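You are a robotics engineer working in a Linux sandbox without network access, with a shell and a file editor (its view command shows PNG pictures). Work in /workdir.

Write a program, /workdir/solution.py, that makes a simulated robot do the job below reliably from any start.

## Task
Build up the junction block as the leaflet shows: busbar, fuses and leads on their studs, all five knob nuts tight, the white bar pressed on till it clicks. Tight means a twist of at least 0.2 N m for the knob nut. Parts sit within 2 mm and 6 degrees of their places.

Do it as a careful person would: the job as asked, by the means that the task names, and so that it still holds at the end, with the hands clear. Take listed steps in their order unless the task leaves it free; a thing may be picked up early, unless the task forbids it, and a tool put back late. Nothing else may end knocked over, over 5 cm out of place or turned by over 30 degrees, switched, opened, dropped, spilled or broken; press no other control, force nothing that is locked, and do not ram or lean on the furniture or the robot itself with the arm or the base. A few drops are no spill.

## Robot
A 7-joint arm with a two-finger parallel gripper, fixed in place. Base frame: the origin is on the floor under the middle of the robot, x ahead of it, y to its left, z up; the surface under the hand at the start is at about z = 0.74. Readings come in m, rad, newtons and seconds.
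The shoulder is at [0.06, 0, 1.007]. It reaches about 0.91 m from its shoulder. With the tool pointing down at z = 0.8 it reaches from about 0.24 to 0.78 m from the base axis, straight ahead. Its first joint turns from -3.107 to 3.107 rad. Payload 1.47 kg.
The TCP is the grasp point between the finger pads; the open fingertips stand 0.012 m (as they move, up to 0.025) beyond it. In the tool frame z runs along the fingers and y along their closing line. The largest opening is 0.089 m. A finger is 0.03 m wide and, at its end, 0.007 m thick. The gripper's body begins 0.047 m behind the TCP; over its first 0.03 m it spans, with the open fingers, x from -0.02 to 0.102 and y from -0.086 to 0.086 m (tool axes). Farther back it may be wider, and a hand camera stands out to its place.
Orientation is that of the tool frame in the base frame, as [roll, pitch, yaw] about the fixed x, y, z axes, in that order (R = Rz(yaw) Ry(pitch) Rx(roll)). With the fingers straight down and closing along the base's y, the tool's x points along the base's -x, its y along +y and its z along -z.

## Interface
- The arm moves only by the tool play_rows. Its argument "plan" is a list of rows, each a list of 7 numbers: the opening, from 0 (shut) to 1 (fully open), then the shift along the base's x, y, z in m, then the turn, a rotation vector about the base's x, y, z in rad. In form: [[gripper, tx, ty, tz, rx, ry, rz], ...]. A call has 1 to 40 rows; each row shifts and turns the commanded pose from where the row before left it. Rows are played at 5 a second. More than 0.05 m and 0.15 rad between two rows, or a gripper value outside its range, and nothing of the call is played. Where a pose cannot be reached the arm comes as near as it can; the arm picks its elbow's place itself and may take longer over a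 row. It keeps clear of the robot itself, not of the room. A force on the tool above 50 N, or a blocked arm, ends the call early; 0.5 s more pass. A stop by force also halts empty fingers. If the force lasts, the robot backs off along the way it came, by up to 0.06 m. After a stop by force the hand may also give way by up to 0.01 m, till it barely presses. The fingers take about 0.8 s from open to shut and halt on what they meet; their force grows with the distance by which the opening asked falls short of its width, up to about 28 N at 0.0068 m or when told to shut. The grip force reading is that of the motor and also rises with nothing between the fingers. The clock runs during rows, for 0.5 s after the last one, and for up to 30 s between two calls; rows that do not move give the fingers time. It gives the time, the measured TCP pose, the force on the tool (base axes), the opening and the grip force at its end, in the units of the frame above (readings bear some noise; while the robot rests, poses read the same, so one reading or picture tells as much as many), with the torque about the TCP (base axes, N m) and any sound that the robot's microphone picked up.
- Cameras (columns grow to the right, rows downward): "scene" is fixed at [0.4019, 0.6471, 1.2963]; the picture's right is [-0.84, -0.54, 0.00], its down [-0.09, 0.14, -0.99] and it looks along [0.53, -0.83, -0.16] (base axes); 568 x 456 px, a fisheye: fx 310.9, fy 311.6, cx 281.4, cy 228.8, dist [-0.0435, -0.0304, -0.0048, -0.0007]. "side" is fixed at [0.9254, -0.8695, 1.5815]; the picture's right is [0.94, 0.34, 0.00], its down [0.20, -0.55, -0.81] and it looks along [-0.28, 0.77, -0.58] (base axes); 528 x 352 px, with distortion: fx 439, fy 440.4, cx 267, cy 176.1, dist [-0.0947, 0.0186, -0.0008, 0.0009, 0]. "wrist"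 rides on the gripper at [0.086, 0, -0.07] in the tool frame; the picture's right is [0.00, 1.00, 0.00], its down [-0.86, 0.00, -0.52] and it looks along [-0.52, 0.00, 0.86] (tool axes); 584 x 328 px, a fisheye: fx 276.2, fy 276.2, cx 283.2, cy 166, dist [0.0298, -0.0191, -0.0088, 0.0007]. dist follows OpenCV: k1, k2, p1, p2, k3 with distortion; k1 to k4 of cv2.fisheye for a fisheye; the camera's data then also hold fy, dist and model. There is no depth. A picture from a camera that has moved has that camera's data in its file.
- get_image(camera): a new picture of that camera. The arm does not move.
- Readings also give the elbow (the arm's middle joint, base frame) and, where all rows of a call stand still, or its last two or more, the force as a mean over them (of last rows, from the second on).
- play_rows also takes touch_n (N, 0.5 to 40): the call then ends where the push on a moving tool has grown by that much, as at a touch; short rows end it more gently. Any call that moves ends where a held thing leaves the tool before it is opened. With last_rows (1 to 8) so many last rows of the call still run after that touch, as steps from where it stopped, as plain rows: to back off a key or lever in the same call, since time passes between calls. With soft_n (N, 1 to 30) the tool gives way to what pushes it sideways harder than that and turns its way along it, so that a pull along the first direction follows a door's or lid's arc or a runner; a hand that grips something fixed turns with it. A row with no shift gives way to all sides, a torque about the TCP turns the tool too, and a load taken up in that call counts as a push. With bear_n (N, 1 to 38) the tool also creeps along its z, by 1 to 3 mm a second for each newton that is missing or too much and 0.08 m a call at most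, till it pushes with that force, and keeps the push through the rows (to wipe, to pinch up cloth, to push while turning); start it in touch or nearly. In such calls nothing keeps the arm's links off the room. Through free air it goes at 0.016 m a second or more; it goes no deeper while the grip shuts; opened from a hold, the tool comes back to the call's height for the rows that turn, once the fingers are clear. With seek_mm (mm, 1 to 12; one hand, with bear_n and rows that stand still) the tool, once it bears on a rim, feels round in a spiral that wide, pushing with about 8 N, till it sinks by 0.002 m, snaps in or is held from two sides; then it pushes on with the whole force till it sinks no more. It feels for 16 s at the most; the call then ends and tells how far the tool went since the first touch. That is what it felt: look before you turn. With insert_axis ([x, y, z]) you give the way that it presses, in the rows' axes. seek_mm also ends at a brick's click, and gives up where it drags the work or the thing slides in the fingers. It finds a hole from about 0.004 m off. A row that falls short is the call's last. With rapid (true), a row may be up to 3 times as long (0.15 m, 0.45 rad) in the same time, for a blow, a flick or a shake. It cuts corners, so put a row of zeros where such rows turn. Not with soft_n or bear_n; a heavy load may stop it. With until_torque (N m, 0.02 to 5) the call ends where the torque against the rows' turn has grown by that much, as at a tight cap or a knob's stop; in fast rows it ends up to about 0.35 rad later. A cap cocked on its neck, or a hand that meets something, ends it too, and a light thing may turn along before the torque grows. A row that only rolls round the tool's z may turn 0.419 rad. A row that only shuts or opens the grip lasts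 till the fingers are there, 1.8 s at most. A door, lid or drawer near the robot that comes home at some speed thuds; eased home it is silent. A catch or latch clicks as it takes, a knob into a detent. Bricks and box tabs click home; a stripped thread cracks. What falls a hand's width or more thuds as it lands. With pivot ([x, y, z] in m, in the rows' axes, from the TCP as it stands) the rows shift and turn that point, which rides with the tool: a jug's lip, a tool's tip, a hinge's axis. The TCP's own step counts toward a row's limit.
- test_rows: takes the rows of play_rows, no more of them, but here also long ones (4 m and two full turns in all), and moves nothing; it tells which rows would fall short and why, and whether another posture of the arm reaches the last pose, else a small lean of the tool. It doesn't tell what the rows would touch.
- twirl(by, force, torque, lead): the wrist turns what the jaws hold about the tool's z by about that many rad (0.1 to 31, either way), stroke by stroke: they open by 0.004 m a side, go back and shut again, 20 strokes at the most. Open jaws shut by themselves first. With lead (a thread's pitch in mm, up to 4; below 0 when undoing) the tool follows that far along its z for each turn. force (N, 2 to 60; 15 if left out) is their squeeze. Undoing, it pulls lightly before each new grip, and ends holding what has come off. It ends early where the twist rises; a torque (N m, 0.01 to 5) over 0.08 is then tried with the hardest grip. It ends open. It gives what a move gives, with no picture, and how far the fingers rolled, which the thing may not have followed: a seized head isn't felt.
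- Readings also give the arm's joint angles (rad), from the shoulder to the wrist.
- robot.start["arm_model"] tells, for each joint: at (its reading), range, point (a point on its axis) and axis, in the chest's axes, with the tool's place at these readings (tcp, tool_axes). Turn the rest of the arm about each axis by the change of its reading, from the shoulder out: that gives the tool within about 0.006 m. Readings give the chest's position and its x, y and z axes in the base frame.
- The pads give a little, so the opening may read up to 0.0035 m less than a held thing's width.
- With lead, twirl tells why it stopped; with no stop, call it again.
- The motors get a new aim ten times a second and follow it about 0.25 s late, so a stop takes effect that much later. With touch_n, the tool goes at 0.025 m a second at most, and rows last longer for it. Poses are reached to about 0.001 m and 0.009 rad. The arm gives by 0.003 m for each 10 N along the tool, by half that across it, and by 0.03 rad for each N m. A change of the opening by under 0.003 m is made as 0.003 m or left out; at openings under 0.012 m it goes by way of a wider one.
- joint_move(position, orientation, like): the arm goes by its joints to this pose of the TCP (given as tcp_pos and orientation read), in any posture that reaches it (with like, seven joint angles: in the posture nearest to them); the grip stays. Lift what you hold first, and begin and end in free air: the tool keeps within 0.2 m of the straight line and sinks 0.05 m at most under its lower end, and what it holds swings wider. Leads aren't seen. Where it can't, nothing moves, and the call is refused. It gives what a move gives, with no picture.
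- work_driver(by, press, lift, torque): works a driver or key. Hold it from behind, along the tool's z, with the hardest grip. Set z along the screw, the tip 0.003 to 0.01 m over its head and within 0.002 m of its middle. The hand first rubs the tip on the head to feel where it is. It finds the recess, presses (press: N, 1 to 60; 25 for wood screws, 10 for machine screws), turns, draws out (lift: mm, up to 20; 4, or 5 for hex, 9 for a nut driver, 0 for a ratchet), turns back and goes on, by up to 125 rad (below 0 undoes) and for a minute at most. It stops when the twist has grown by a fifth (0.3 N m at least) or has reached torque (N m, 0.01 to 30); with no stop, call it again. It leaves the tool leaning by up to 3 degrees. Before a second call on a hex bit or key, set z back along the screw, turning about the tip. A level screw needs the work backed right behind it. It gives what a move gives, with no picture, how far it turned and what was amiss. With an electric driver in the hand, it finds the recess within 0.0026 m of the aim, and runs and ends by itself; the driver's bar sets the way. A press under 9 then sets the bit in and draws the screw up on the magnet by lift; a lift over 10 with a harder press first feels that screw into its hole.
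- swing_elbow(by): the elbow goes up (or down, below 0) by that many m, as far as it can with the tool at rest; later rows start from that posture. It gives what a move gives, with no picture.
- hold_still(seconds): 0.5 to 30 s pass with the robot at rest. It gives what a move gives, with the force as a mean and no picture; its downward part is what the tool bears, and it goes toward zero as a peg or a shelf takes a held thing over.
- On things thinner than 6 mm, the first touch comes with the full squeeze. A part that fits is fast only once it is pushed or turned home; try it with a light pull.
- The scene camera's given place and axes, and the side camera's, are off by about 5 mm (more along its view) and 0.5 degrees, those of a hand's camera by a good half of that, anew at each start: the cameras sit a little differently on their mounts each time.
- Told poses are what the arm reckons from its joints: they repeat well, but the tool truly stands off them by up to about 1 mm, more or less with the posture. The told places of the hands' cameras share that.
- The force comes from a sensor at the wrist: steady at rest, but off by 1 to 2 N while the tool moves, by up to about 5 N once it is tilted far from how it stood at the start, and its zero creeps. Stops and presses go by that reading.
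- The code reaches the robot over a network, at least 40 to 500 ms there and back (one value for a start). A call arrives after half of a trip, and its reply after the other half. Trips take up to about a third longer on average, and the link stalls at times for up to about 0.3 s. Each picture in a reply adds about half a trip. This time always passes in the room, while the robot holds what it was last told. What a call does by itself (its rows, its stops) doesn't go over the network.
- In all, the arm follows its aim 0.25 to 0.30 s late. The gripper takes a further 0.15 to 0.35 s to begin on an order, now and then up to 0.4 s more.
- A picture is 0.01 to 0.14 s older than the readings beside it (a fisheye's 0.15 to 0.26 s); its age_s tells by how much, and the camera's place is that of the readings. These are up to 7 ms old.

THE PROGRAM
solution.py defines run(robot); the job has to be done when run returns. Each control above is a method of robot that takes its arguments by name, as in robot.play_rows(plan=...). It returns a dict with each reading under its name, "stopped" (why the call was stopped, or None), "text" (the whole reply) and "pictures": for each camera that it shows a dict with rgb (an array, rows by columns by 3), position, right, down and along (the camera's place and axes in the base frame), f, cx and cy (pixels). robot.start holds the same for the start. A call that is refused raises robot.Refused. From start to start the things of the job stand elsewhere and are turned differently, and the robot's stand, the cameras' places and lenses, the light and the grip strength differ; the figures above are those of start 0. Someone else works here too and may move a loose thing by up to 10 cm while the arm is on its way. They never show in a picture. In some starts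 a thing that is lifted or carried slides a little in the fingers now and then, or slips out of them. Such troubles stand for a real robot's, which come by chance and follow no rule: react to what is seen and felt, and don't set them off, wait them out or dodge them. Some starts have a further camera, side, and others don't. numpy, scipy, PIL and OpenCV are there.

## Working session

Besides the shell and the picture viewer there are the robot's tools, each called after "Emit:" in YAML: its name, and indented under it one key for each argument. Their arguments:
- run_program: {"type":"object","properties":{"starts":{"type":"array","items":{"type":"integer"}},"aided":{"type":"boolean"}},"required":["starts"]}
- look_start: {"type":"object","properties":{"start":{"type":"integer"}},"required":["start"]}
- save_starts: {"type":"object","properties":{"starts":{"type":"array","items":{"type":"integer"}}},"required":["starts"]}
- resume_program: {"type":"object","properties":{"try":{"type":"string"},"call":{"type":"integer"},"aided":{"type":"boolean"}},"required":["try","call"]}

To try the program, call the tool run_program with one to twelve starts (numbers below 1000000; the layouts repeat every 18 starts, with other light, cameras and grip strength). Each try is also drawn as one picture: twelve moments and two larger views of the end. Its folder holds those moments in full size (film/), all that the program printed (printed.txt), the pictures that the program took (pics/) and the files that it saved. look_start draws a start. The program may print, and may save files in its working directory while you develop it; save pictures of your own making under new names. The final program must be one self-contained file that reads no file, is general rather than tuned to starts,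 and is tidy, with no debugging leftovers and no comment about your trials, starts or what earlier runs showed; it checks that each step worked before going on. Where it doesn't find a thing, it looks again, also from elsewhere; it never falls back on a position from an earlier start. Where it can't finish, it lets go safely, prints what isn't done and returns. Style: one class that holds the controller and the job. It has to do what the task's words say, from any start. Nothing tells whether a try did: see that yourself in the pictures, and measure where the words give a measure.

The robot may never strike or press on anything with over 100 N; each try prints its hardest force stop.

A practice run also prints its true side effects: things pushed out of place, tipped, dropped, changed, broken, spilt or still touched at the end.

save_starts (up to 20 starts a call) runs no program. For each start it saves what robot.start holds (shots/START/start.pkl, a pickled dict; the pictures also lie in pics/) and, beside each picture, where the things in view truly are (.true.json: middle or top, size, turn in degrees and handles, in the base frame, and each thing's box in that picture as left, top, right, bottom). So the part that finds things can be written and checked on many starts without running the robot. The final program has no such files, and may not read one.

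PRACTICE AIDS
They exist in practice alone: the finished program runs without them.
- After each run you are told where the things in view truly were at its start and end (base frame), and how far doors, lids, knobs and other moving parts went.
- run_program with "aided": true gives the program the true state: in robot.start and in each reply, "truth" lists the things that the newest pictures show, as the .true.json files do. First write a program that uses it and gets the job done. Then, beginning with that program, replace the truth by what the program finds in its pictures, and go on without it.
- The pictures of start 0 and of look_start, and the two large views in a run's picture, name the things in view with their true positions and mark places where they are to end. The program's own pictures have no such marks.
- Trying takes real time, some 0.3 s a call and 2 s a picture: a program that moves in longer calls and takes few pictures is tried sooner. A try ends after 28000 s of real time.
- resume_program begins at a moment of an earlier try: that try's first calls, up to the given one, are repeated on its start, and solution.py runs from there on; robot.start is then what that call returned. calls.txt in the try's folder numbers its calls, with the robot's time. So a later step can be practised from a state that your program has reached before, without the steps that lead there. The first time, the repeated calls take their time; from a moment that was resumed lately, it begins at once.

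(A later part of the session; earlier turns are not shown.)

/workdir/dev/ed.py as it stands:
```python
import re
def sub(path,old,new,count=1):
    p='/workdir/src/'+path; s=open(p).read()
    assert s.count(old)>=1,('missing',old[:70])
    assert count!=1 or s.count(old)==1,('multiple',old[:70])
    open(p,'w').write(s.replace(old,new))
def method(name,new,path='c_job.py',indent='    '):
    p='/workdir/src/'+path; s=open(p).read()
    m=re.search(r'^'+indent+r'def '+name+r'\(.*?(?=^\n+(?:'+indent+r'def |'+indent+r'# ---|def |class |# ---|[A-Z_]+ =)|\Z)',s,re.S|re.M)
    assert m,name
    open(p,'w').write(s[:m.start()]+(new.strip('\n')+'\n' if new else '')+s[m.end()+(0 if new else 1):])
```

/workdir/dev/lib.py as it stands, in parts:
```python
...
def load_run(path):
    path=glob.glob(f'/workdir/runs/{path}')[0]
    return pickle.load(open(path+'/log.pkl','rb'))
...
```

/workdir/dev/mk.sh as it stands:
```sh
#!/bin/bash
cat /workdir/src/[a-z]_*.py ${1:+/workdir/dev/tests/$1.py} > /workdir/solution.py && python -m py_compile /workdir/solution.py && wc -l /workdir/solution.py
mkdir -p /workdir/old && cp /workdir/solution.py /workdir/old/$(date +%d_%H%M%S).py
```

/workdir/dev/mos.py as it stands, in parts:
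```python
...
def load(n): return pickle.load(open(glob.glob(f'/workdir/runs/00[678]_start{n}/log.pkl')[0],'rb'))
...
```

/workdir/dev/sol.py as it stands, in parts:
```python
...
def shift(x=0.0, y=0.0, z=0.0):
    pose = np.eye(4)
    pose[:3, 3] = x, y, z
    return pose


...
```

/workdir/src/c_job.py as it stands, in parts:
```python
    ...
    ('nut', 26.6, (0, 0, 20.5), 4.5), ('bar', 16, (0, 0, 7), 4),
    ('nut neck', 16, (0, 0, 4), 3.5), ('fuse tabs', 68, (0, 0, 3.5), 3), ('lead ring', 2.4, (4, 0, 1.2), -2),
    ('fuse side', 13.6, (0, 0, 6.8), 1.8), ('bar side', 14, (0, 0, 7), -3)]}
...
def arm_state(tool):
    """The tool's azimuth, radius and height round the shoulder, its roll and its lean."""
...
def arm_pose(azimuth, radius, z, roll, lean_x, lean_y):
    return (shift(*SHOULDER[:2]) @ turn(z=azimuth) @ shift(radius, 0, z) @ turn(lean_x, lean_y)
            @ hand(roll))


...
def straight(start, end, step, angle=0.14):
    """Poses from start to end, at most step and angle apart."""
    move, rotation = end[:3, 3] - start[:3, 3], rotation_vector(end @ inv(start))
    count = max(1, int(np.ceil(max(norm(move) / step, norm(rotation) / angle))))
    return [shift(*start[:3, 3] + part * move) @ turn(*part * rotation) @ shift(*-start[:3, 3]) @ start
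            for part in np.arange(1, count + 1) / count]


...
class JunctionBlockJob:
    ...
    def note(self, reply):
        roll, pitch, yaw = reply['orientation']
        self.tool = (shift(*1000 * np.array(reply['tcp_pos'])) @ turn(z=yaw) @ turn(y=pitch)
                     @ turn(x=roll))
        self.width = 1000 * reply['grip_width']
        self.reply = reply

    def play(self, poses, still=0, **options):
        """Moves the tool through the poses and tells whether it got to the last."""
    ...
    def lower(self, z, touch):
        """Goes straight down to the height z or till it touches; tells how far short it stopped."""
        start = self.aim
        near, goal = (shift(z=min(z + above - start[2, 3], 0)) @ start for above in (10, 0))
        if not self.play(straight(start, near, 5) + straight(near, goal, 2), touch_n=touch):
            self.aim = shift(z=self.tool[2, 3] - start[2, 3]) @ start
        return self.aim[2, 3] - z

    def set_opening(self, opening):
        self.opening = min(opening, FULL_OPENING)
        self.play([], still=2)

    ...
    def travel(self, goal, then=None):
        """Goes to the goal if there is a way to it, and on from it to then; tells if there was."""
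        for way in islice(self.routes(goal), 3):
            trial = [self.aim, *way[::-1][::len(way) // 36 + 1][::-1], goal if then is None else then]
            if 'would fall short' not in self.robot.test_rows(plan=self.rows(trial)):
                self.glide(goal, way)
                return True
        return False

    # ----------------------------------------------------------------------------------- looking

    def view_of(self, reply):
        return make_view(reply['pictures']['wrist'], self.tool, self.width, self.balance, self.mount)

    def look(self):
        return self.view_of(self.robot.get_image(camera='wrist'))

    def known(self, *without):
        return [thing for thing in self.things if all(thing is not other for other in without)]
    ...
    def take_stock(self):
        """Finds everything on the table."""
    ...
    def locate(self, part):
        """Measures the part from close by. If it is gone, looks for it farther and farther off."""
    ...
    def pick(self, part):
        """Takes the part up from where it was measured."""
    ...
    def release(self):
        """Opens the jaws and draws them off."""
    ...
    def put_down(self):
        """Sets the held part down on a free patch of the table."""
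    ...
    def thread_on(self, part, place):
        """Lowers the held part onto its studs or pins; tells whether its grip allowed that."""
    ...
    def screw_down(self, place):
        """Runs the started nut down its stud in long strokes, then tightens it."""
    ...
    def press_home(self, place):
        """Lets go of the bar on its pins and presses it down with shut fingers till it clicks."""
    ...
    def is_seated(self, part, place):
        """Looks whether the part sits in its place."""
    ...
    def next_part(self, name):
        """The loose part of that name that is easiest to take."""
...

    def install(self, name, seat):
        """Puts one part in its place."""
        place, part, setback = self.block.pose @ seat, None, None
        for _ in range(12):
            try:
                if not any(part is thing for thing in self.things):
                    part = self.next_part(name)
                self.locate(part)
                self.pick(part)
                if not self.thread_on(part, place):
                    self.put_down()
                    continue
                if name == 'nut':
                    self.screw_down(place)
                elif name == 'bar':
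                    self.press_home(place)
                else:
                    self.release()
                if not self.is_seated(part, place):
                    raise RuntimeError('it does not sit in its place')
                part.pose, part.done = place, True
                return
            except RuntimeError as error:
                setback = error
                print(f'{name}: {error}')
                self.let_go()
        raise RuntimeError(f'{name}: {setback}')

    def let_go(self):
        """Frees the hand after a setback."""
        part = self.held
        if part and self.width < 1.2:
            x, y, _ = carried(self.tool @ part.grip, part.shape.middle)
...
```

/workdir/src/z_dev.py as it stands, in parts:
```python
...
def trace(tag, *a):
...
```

```bash
cd /workdir; ls runs; cat > dev/q.py <<'EOF'
import sys; sys.path.insert(0,'/workdir/dev')
from lib import *
for p in sorted(glob.glob('/workdir/runs/'+sys.argv[1])):
    try: R=pickle.load(open(p+'/log.pkl','rb'))
    except Exception as e: continue
    q=np.array([e[2]['joint angles'] for e in R['log'] if isinstance(e[2],dict) and 'joint angles' in e[2]])
    print(p[-12:],len(q),q.min(0),q.max(0))
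EOF
python dev/q.py '01[18]*'; du -sh runs; df -h /workdir | tail -1
```

```text
002_start5
003_start6
004_start6
005_start6
006_start18
006_start23
007_start19
007_start20
007_start21
007_start22
007_start24
007_start25
007_start26
007_start27
008_start28
008_start29
008_start30
008_start31
008_start32
008_start33
008_start34
008_start35
009_start6
009_start9
010_start6
011_start10
011_start16
011_start4
011_start5
011_start6
011_start8
012_start6
013_start6
014_start16
015_start16
016_start16
017_start6
018_start16
018_start6
/011_start10 427 [-1.24 -0.65 -0.99  0.83 -0.48 -0.14 -2.55] [1.15 1.34 0.88 2.75 0.67 1.26 2.15]
/011_start16 459 [-1.11 -0.65 -0.44  0.69 -0.6   0.14 -2.37] [1.46 1.15 0.82 2.75 0.54 1.34 2.52]
s/011_start4 441 [-1.1  -0.65 -0.94  0.72 -0.54 -0.37 -2.48] [1.15 1.35 0.71 2.76 0.58 1.69 2.29]
s/011_start5 16 [-0.89 -0.68 -0.77  0.77 -0.83  0.13 -2.34] [1.24 0.92 0.09 2.76 0.55 1.46 2.08]
s/011_start6 458 [-0.89 -1.18 -2.58  1.29 -1.22  0.14 -2.47] [2.81 0.93 0.82 2.78 0.62 1.4  2.83]
s/011_start8 433 [-1.26 -0.68 -1.16  0.81 -0.83  0.13 -2.55] [1.25 1.42 0.96 2.76 0.96 1.44 2.32]
/018_start16 70 [-1.1  -0.65 -0.22  0.6  -1.63  0.13 -3.06] [1.07 1.57 1.49 2.76 0.53 1.45 2.9 ]
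s/018_start6 105 [-1.12 -0.74 -2.15  0.98 -1.06 -1.51 -2.95] [2.48 1.65 1.37 2.75 2.9  1.58 2.93]
1.4G	runs
/dev/vda        252G  2.9G   79G   4% /
```

```bash
cd /workdir && cat > dev/q2.py <<'EOF'
import sys; sys.path.insert(0,'/workdir/dev')
from lib import *
R=load_run(sys.argv[1]); last=None
for i,e in enumerate(R['log']):
    if isinstance(e[2],dict) and 'joint angles' in e[2]:
        q=np.array(e[2]['joint angles'])
        if last is None or abs(q-last)[[0,2,4]].max()>0.6:
            print(i+1,e[0],q,e[2]['elbow'],e[2]['tcp_pos']); last=q
EOF
python dev/q2.py 011_start6; python - <<'EOF'
import pickle
s=pickle.load(open('/workdir/shots/0/start.pkl','rb'))
print(s.keys()); print(s['arm_model'])
EOF
```

```text
2 play_rows [-0.89 -0.68 -0.44  2.69 -0.83  0.24  0.61] [-0.0508, 0.1011, 1.264] [0.1963, -0.4181, 1.0696]
8 play_rows [-0.23 -0.65 -0.25  2.73 -0.51  0.17  0.38] [-0.0771, 0.019, 1.2708] [0.462, -0.1788, 1.0707]
14 play_rows [ 0.49 -0.65 -0.11  2.75 -0.23  0.14  0.17] [-0.0558, -0.0681, 1.2721] [0.4622, 0.1788, 1.0701]
20 play_rows [ 1.24 -0.65  0.02  2.76  0.04  0.14 -0.03] [0.015, -0.1282, 1.272] [0.1956, 0.4179, 1.07]
23 play_rows [ 0.49  0.24 -0.53  2.02  0.15  0.93 -0.12] [0.1719, 0.029, 1.2812] [0.5666, -0.0045, 0.8898]
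44 play_rows [-0.19  0.43 -0.3   1.88  0.17  0.86 -1.71] [0.22, -0.0479, 1.253] [0.5494, -0.248, 0.8402]
73 play_rows [ 0.56  0.46 -0.62  1.99  0.45  0.79  1.24] [0.218, 0.0632, 1.2511] [0.595, -0.0017, 0.8226]
142 play_rows [-0.44  0.93 -0.72  1.31  0.62  1.14  1.29] [0.2791, -0.141, 1.1513] [0.4634, -0.5122, 0.8169]
176 play_rows [-0.11 -0.15 -0.45  2.69 -0.13  0.59  0.09] [0.0591, -0.0229, 1.3041] [0.3526, -0.1768, 0.8164]
210 play_rows [ 0.6   0.38  0.11  1.97 -0.05  0.8   0.04] [0.1869, 0.093, 1.2598] [0.4678, 0.3401, 0.8284]
240 play_rows [-0.01  0.12 -0.11  2.31  0.02  0.7  -0.15] [0.1481, -0.0069, 1.2911] [0.5015, -0.0558, 0.8337]
297 play_rows [ 0.33  0.76  0.64  1.48 -0.49  1.06 -1.3 ] [0.2688, 0.1049, 1.1909] [0.4937, 0.4497, 0.8376]
319 play_rows [-0.55  0.68  0.54  1.62 -0.41  0.96 -2.16] [0.2619, -0.0909, 1.206] [0.6589, -0.0668, 0.8188]
334 play_rows [ 0.29  0.4  -0.2   1.93  0.11  0.82  2.32] [0.2179, 0.0358, 1.2569] [0.5956, 0.0544, 0.8319]
340 play_rows [-0.43  0.46  0.58  1.93 -0.33  0.84 -2.3 ] [0.2262, -0.044, 1.25] [0.5957, 0.0547, 0.8318]
342 play_rows [ 0.3   0.4  -0.21  1.94  0.11  0.82  2.31] [0.2178, 0.037, 1.2568] [0.5956, 0.0542, 0.8313]
345 play_rows [-0.45  0.47  0.61  1.93 -0.35  0.85 -2.28] [0.2271, -0.0471, 1.2492] [0.5953, 0.0549, 0.8307]
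347 play_rows [ 0.32  0.4  -0.23  1.94  0.13  0.81  2.29] [0.2179, 0.0389, 1.256] [0.5958, 0.0541, 0.8299]
350 play_rows [-0.44  0.47  0.59  1.93 -0.34  0.84 -2.29] [0.227, -0.0459, 1.249] [0.5954, 0.0555, 0.83]
352 play_rows [ 0.33  0.41 -0.25  1.94  0.13  0.82  2.3 ] [0.2189, 0.041, 1.2561] [0.5952, 0.0539, 0.8292]
355 play_rows [-0.43  0.47  0.58  1.94 -0.34  0.84 -2.28] [0.227, -0.0451, 1.2491] [0.5954, 0.0553, 0.828]
357 play_rows [ 0.34  0.41 -0.26  1.94  0.14  0.81  2.29] [0.2192, 0.042, 1.2553] [0.5954, 0.054, 0.8276]
360 play_rows [-0.43  0.47  0.58  1.93 -0.34  0.84 -2.28] [0.228, -0.045, 1.249] [0.5956, 0.0553, 0.8272]
362 play_rows [ 0.3   0.41 -0.22  1.94  0.12  0.81  2.31] [0.22, 0.038, 1.255] [0.5954, 0.0541, 0.8262]
365 play_rows [-0.42  0.47  0.57  1.94 -0.34  0.83 -2.29] [0.2281, -0.0439, 1.2489] [0.595, 0.0548, 0.8264]
367 play_rows [ 0.31  0.41 -0.23  1.94  0.13  0.81  2.3 ] [0.22, 0.039, 1.2548] [0.5953, 0.0537, 0.826]
386 play_rows [-0.47  0.41  0.51  1.94 -0.26  0.86 -2.44] [0.214, -0.0499, 1.257] [0.5946, -0.0011, 0.8413]
390 play_rows [ 0.28  0.4  -0.31  1.95  0.17  0.81  2.17] [0.218, 0.0301, 1.2581] [0.5968, 0.0004, 0.8331]
396 play_rows [-0.43  0.42  0.47  1.94 -0.26  0.83 -2.45] [0.2179, -0.0468, 1.255] [0.5961, -0.0025, 0.8332]
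398 play_rows [ 0.3   0.4  -0.33  1.95  0.18  0.81  2.16] [0.2181, 0.032, 1.2571] [0.5963, 0.0002, 0.8322]
403 play_rows [-0.42  0.42  0.46  1.94 -0.25  0.83 -2.46] [0.219, -0.0458, 1.255] [0.5954, -0.0029, 0.8317]
405 play_rows [ 0.32  0.41 -0.35  1.95  0.19  0.81  2.15] [0.2191, 0.034, 1.2571] [0.5959, -0.0001, 0.8312]
410 play_rows [-0.41  0.42  0.44  1.95 -0.24  0.82 -2.47] [0.2181, -0.0451, 1.2549] [0.5956, -0.0032, 0.8314]
412 play_rows [ 0.33  0.41 -0.35  1.94  0.19  0.82  2.14] [0.2191, 0.0339, 1.256] [0.596, -0.0003, 0.8306]
417 play_rows [-0.41  0.42  0.44  1.95 -0.25  0.82 -2.46] [0.219, -0.0439, 1.255] [0.5955, -0.0021, 0.8303]
419 play_rows [ 0.33  0.41 -0.36  1.95  0.2   0.81  2.14] [0.219, 0.0351, 1.256] [0.5959, -0.0004, 0.8296]
423 play_rows [-0.41  0.43  0.44  1.94 -0.24  0.83 -2.47] [0.2199, -0.0459, 1.254] [0.5955, -0.0044, 0.8285]
425 play_rows [ 0.34  0.42 -0.36  1.95  0.2   0.81  2.13] [0.2198, 0.036, 1.255] [0.5963, 0.0005, 0.8281]
430 play_rows [-0.4   0.43  0.43  1.94 -0.24  0.82 -2.46] [0.2198, -0.0449, 1.254] [0.5954, -0.0018, 0.8278]
432 play_rows [ 0.34  0.42 -0.37  1.95  0.21  0.81  2.14] [0.2201, 0.037, 1.2551] [0.596, -0.0001, 0.8271]
440 play_rows [ 0.52 -0.34 -0.86  2.76 -0.43  0.65  0.32] [0.0239, -0.067, 1.2949] [0.3653, -0.0877, 0.8192]
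475 play_rows [ 2.04 -0.8  -1.94  1.88 -0.85  1.09 -1.91] [0.204, -0.177, 1.1971] [0.5951, -0.0558, 0.8405]
479 play_rows [ 2.53 -0.46 -2.58  1.93 -0.32  0.84  2.66] [0.2141, -0.074, 1.2509] [0.5963, -0.0552, 0.8318]
485 play_rows [ 1.98 -0.98 -1.81  1.85 -1.03  1.22 -1.83] [0.2072, -0.2091, 1.159] [0.596, -0.0579, 0.8322]
487 play_rows [ 2.52 -0.46 -2.58  1.93 -0.32  0.84  2.66] [0.2141, -0.075, 1.25] [0.5967, -0.0549, 0.8316]
490 play_rows [ 1.98 -0.98 -1.81  1.86 -1.04  1.22 -1.83] [0.2069, -0.209, 1.1589] [0.596, -0.0573, 0.831]
492 play_rows [ 2.52 -0.46 -2.58  1.93 -0.32  0.84  2.66] [0.2143, -0.0749, 1.25] [0.5959, -0.0556, 0.8301]
495 play_rows [ 1.99 -0.98 -1.82  1.86 -1.03  1.21 -1.83] [0.2081, -0.2079, 1.1599] [0.5955, -0.0581, 0.8298]
497 play_rows [ 2.52 -0.46 -2.57  1.93 -0.33  0.83  2.67] [0.2149, -0.0759, 1.2499] [0.5962, -0.0551, 0.8289]
500 play_rows [ 1.98 -0.99 -1.81  1.86 -1.04  1.22 -1.82] [0.207, -0.21, 1.158] [0.5954, -0.0581, 0.8288]
502 play_rows [ 2.52 -0.46 -2.57  1.93 -0.33  0.83  2.67] [0.2151, -0.077, 1.2491] [0.5964, -0.0549, 0.8282]
507 play_rows [ 1.98 -0.99 -1.8   1.87 -1.05  1.21 -1.82] [0.2069, -0.212, 1.156] [0.5956, -0.0575, 0.8289]
509 play_rows [ 2.52 -0.47 -2.57  1.93 -0.33  0.83  2.67] [0.2151, -0.0771, 1.2489] [0.596, -0.0552, 0.8276]
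512 play_rows [ 1.98 -0.99 -1.81  1.86 -1.04  1.21 -1.82] [0.2079, -0.2101, 1.157] [0.5953, -0.0573, 0.8269]
514 play_rows [ 2.49 -0.47 -2.54  1.93 -0.35  0.83  2.68] [0.2151, -0.081, 1.2481] [0.5959, -0.0554, 0.8259]
515 twirl [ 2.   -0.98 -1.82  1.86 -1.03  1.21 -0.38] [0.2099, -0.2081, 1.1579] [0.5952, -0.0561, 0.826]
575 play_rows [ 0.78 -0.98 -1.63  2.25 -1.12  1.17 -0.45] [-0.0771, -0.21, 1.1671] [0.3023, -0.3663, 0.8189]
589 play_rows [ 1.78 -1.18 -1.56  2.04 -1.21  1.4  -1.7 ] [0.168, -0.253, 1.1211] [0.5442, -0.0569, 0.8433]
593 play_rows [ 2.08 -0.43 -2.14  2.13 -0.5   0.83  2.79] [0.1699, -0.1079, 1.2609] [0.5448, -0.0554, 0.8355]
599 play_rows [ 1.78 -1.15 -1.59  2.05 -1.2   1.36 -1.72] [0.1679, -0.2509, 1.125] [0.5445, -0.0567, 0.8362]
601 play_rows [ 2.07 -0.44 -2.13  2.12 -0.5   0.84  2.79] [0.1709, -0.1111, 1.26] [0.5451, -0.0554, 0.8351]
604 play_rows [ 1.78 -1.16 -1.59  2.05 -1.21  1.36 -1.71] [0.1691, -0.2509, 1.1241] [0.5449, -0.056, 0.8338]
606 play_rows [ 2.07 -0.45 -2.13  2.12 -0.51  0.84  2.8 ] [0.172, -0.1119, 1.259] [0.545, -0.0556, 0.8333]
609 play_rows [ 1.79 -1.16 -1.59  2.05 -1.21  1.36 -1.71] [0.1691, -0.2518, 1.123] [0.5449, -0.0561, 0.8333]
611 play_rows [ 2.07 -0.45 -2.13  2.13 -0.52  0.83  2.81] [0.1721, -0.1131, 1.259] [0.5447, -0.0556, 0.8322]
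614 play_rows [ 1.79 -1.17 -1.59  2.05 -1.22  1.37 -1.71] [0.1688, -0.2519, 1.121] [0.5448, -0.0564, 0.8321]
616 play_rows [ 2.05 -0.46 -2.11  2.13 -0.54  0.84  2.82] [0.1722, -0.1169, 1.257] [0.5448, -0.0556, 0.8314]
619 play_rows [ 1.79 -1.17 -1.59  2.05 -1.22  1.37 -1.71] [0.17, -0.2529, 1.1201] [0.5448, -0.0562, 0.8309]
621 play_rows [ 2.05 -0.47 -2.11  2.12 -0.55  0.84  2.81] [0.1721, -0.118, 1.2559] [0.5453, -0.0552, 0.8308]
624 play_rows [ 1.79 -1.18 -1.59  2.05 -1.22  1.37 -1.7 ] [0.1702, -0.253, 1.1179] [0.5448, -0.0557, 0.8301]
626 play_rows [ 2.05 -0.47 -2.11  2.12 -0.56  0.84  2.83] [0.173, -0.1191, 1.2551] [0.5448, -0.0555, 0.8294]
631 play_rows [ 2.66 -1.13 -1.88  1.43 -1.08  1.36 -0.65] [0.324, -0.082, 1.1181] [0.6576, 0.1791, 0.8343]
645 play_rows [ 1.47 -0.3  -1.47  2.45 -0.43  0.76  1.89] [0.1039, -0.086, 1.289] [0.4602, -0.0018, 0.8441]
dict_keys(['stopped', 'text', 't', 'tcp_pos', 'orientation', 'ft_force', 'ft_torque', 'grip_width', 'grasp_force', 'joint angles', 'elbow', 'chest position', 'chest axes', 'pictures', 'arm_model'])
{'at': [0.71646, -0.2056, 0.04189, 1.90276, 0.00873, 1.44164, -2.38464], 'range': [[-3.05433, 3.05433], [-2.02458, 2.05949], [-3.05433, 3.05433], [-0.05236, 3.15905], [-3.05433, 3.05433], [-1.65806, 3.10669], [-3.05433, 3.05433]], 'point': [[0.06, 0.0, 0.0], [0.06, 0.0, 0.0], [0.0149, -0.0393, 0.2868], [0.0522, -0.0039, 0.2975], [0.3059, 0.2365, 0.3312], [0.3059, 0.2365, 0.3312], [0.3614, 0.2888, 0.2344]], 'axis': [[0.0, 0.0, 1.0], [-0.6567, 0.7541, 0.0], [-0.154, -0.1341, 0.9789], [-0.6871, 0.7265, -0.0086], [0.7214, 0.6809, -0.1262], [-0.6864, 0.7273, 0.0001], [0.0019, 0.0019, -1.0]], 'slides': [False, False, False, False, False, False, False], 'tcp': [0.3616, 0.2891, 0.0846], 'tool_axes': [[-1.0, 0.0004, -0.0019], [0.0004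, 1.0, 0.0019], [0.0019, 0.0019, -1.0]]}
```

```bash
cd /workdir && grep -h "twirl" runs/011_start{4,6,8}/trace.txt | cut -c1-170 | head -20; grep -h "stroke" runs/011_start4/trace.txt | cut -c1-120 | head -16; grep -h '!!' runs/011_start*/trace.txt | grep -v twirl | cut -c1-200 | head -30
```

```text
#303 t=576 !! twirl the twist at the wrist rose to the torque asked for [] [0.6371, -0.3464, 0.8246] 0.0403
#303 t=576 twirl [ 0.26  0.87 41.2 ] F=[-0.2 -0.2  0.4] Tz=0.00 w=40.3 the twist at the wrist rose to the torque asked for ['fingers rolled: 3.7', 'strokes: 4']
#354 t=723 !! twirl the twist at the wrist rose to the torque asked for [] [0.5977, -0.3848, 0.8259] 0.0399
#354 t=723 twirl [-0.06  1.17 40.8 ] F=[-0.5 -0.3  0.4] Tz=0.00 w=39.9 the twist at the wrist rose to the torque asked for ['fingers rolled: 8.604', 'strokes: 5']
#410 t=865 !! twirl the twist at the wrist rose to the torque asked for [] [0.5585, -0.4245, 0.8256] 0.0403
#410 t=865 twirl [-0.18  0.17 42.2 ] F=[-0.6 -0.4  0.3] Tz=0.00 w=40.3 the twist at the wrist rose to the torque asked for ['fingers rolled: 2.95', 'strokes: 3']
#547 t=1152 !! twirl the twist at the wrist rose to the torque asked for [] [0.601, -0.3104, 0.8275] 0.0403
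#547 t=1152 twirl [ 0.04  0.63 41.2 ] F=[ 0.1 -0.3  0.6] Tz=0.00 w=40.3 the twist at the wrist rose to the torque asked for ['fingers rolled: 3.124', 'strokes: 3']
#603 t=1294 !! twirl the twist at the wrist rose to the torque asked for [] [0.5231, -0.3884, 0.8282] 0.0403
#603 t=1294 twirl [ 0.3   0.03 41.9 ] F=[ 0.6 -0.4  0.6] Tz=0.01 w=40.3 the twist at the wrist rose to the torque asked for ['fingers rolled: 3.124', 'strokes: 3']
#368 t=564 !! twirl the twist at the wrist rose to the torque asked for [] [0.5958, 0.0545, 0.826] 0.0399
#368 t=564 twirl [ 0.62  0.34 42.3 ] F=[ 0.2  0.3 -0.3] Tz=0.01 w=39.9 the twist at the wrist rose to the torque asked for ['fingers rolled: 3.142', 'strokes: 3']
#433 t=701 !! twirl the twist at the wrist rose to the torque asked for [] [0.5955, -0.0008, 0.8265] 0.0405
#433 t=701 twirl [ 0.24  0.04 41.1 ] F=[-0.2  0.  -0.4] Tz=0.00 w=40.5 the twist at the wrist rose to the torque asked for ['fingers rolled: 3.316', 'strokes: 3']
#515 t=868 !! twirl the twist at the wrist rose to the torque asked for [] [0.5952, -0.0561, 0.826] 0.0405
#515 t=868 twirl [-0.14 -0.26 42.3 ] F=[ 0.   0.3 -0.3] Tz=0.00 w=40.5 the twist at the wrist rose to the torque asked for ['fingers rolled: 3.787', 'strokes: 4']
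#571 t=1001 !! twirl the twist at the wrist rose to the torque asked for [] [0.5452, 0.055, 0.8292] 0.0405
#571 t=1001 twirl [ 1.02  0.92 42.6 ] F=[-0.2  0.6 -0.1] Tz=0.00 w=40.5 the twist at the wrist rose to the torque asked for ['fingers rolled: 3.613', 'strokes: 4']
#627 t=1136 !! twirl the twist at the wrist rose to the torque asked for [] [0.5449, -0.0557, 0.83] 0.0405
#627 t=1136 twirl [ 0.55  0.22 43.4 ] F=[-0.3  0.3  0.2] Tz=0.00 w=40.5 the twist at the wrist rose to the torque asked for ['fingers rolled: 3.613', 'strokes: 4']
#277 t=484 stroke 7.0 True [ 0.66  0.97 47.4 ] F=[1.3 2.3 1.5] Tz=0.03 w=27.3  []
#282 t=496 stroke 6.0 True [ 1.16  0.97 46.  ] F=[ 3.7 -0.1  0.7] Tz=0.04 w=26.9  []
#287 t=507 stroke 5.1 True [ 1.06  0.77 45.2 ] F=[0.1 2.8 1.7] Tz=0.01 w=26.5  []
#292 t=519 stroke 4.1 True [ 0.76  0.97 43.5 ] F=[1.5 1.4 0.2] Tz=0.02 w=27.3  []
#297 t=530 stroke 3.1 True [ 1.06  1.07 42.1 ] F=[1.7 1.2 0.6] Tz=0.02 w=26.9  []
#302 t=542 stroke 2.1 True [ 0.66  0.97 41.5 ] F=[1.2 2.4 0.1] Tz=0.03 w=26.5  []
#303 t=576 twirl [ 0.26  0.87 41.2 ] F=[-0.2 -0.2  0.4] Tz=0.00 w=40.3 the twist at the wrist rose to the torque asked f
#333 t=628 stroke 6.4 True [ 0.24  0.77 47.5 ] F=[-1.  -1.2  2.3] Tz=-0.02 w=26.5  []
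#338 t=640 stroke 5.4 True [ 0.34  0.77 45.8 ] F=[-1.8 -1.6  1.9] Tz=0.03 w=27.3  []
#343 t=652 stroke 4.5 True [ 0.24  0.57 44.8 ] F=[-4.3 -1.2  0.9] Tz=0.04 w=26.9  []
#348 t=664 stroke 3.5 True [-0.06  0.47 43.3 ] F=[-4.9 -0.1  0.8] Tz=0.02 w=26.5  []
#353 t=676 stroke 2.5 True [ 0.14  0.67 42.5 ] F=[-3.9  1.2  1.6] Tz=0.00 w=27.3  []
#354 t=723 twirl [-0.06  1.17 40.8 ] F=[-0.5 -0.3  0.4] Tz=0.00 w=39.9 the twist at the wrist rose to the torque asked f
#384 t=781 stroke 6.5 True [ 1.22  0.47 48.1 ] F=[-3.8  1.4  2.6] Tz=0.02 w=27.3  []
#389 t=793 stroke 5.5 True [ 0.82  0.67 46.2 ] F=[-2.9  1.6  1.4] Tz=0.00 w=26.9  []
#394 t=805 stroke 4.6 True [ 0.72  0.47 45.7 ] F=[-3.4  2.1  2.8] Tz=0.03 w=26.9  []
#594 t=1041 !! play_rows stopped in row 17: the held thing left the tool; the commanded pose is now the measured one [] [0.553, 0.2181, 0.8578] 0.0
#683 t=1215 !! play_rows  ['heard: snap'] [0.3966, 0.3255, 0.8377] 0.0
#447 t=936 !! play_rows stopped in row 27: the held thing left the tool; the commanded pose is now the measured one [] [0.6779, -0.0818, 0.806] 0.0
#649 t=1383 !! play_rows  ['heard: snap'] [0.5024, -0.2897, 0.8376] 0.0
#55 t=102 !! play_rows stopped in row 8: the held thing left the tool; the commanded pose is now the measured one [] [0.5702, -0.1899, 0.8393] 0.0
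#222 t=310 !! play_rows stopped in row 5: the held thing left the tool; the commanded pose is now the measured one [] [0.4457, 0.3362, 0.8017] 0.0
#451 t=722 !! play_rows stopped in row 5: the held thing left the tool; the commanded pose is now the measured one ['heard: thud'] [0.3989, -0.0889, 0.8697] 0.0
#654 t=1175 !! play_rows  ['heard: snap'] [0.4596, -0.0014, 0.8375] 0.0
#495 t=945 !! play_rows stopped in row 14: the held thing left the tool; the commanded pose is now the measured one [] [0.3722, -0.4862, 0.8299] 0.0
#607 t=1154 !! play_rows stopped in row 5: the held thing left the tool; the commanded pose is now the measured one [] [0.7976, -0.1906, 0.8052] 0.0
#654 t=1229 !! play_rows  ['heard: snap'] [0.5374, -0.1831, 0.8377] 0.0
```

```bash
cd /workdir && cat > /tmp/e.py <<'EOF'
import sys; sys.path.insert(0,'/workdir/dev')
from ed import *
sub('c_job.py','''    # ----------------------------------------------------------------------------------- looking
''','''    def unwind(self):
        """Brings the empty arm back to its usual posture if its joints have wound up."""
        joints, azimuth = self.reply['joint angles'], arm_state(self.aim)[0]
        if abs(joints[2]) > 1.4 or abs(joints[4]) > 1.6:
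            goal = arm_pose(azimuth, 440, self.table_z + 330, 0, 0, 0)
            if not self.travel(goal):
                self.play(straight(self.aim, shift(z=150) @ self.aim, 30))
            self.note(self.robot.joint_move(position=(goal[:3, 3] / 1000).tolist(),
                                            orientation=[pi, 0.0, float(azimuth)],
                                            like=[float(azimuth), 0.0, 0.0, 1.9, 0.0, 1.4, 0.0]))
            trace('unwind', joints, self.reply['joint angles'], self)
            self.aim = self.tool

    # ----------------------------------------------------------------------------------- looking
''')
method('install','''
    def install(self, name, seat):
        """Puts one part in its place."""
        place, part, setback = self.block.pose @ seat, None, None
        for _ in range(14):
            try:
                if setback:
                    self.let_go()
                    setback = None
                self.unwind()
                if not any(part is thing for thing in self.things):
                    part = self.next_part(name)
                self.locate(part)
                self.pick(part)
                if not self.thread_on(part, place):
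                    self.put_down()
                    continue
                if name == 'nut':
                    self.screw_down(place)
                elif name == 'bar':
                    self.press_home(place)
                else:
                    self.release()
                if not self.is_seated(part, place):
                    raise RuntimeError('it does not sit in its place')
                part.pose, part.done = place, True
                return
            except (RuntimeError, self.robot.Refused) as error:
                setback = error
                print(f'{name}: {error}')
        raise RuntimeError(f'{name}: {setback or "it could not be brought onto its place"}')
''')
method('run','''
    def withdraw(self):
        """Leaves the hand empty and clear of the work."""
        if self.held or self.opening == 0:
            try:
                self.let_go()
            except (RuntimeError, self.robot.Refused):
                if self.held:
                    self.lower(self.table_z, 3)
                self.set_opening(self.width + 8)
        self.play(straight(self.aim, shift(z=60) @ self.aim, 30))

    def run(self):
        try:
            self.take_stock()
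            while self.to_do:
                self.install(*self.to_do[0])
                self.to_do.pop(0)
        except (RuntimeError, self.robot.Refused) as error:
            print(f'Stopped: {error}. Not done:', ', '.join(name for name, _ in self.to_do))
        else:
            print('The junction block is built up.')
        self.withdraw()
''')
sub('c_job.py',"('lead ring', 2.4, (4, 0, 1.2), -2)","('lead ring', 2.4, (8, 0, 1.2), -2)")
EOF
python /tmp/e.py && dev/mk.sh && tail -30 src/c_job.py | head -8
```

```text
1449 /workdir/solution.py
            self.put_down()
        else:
            self.release()

    def withdraw(self):
        """Leaves the hand empty and clear of the work."""
        if self.held or self.opening == 0:
            try:
```

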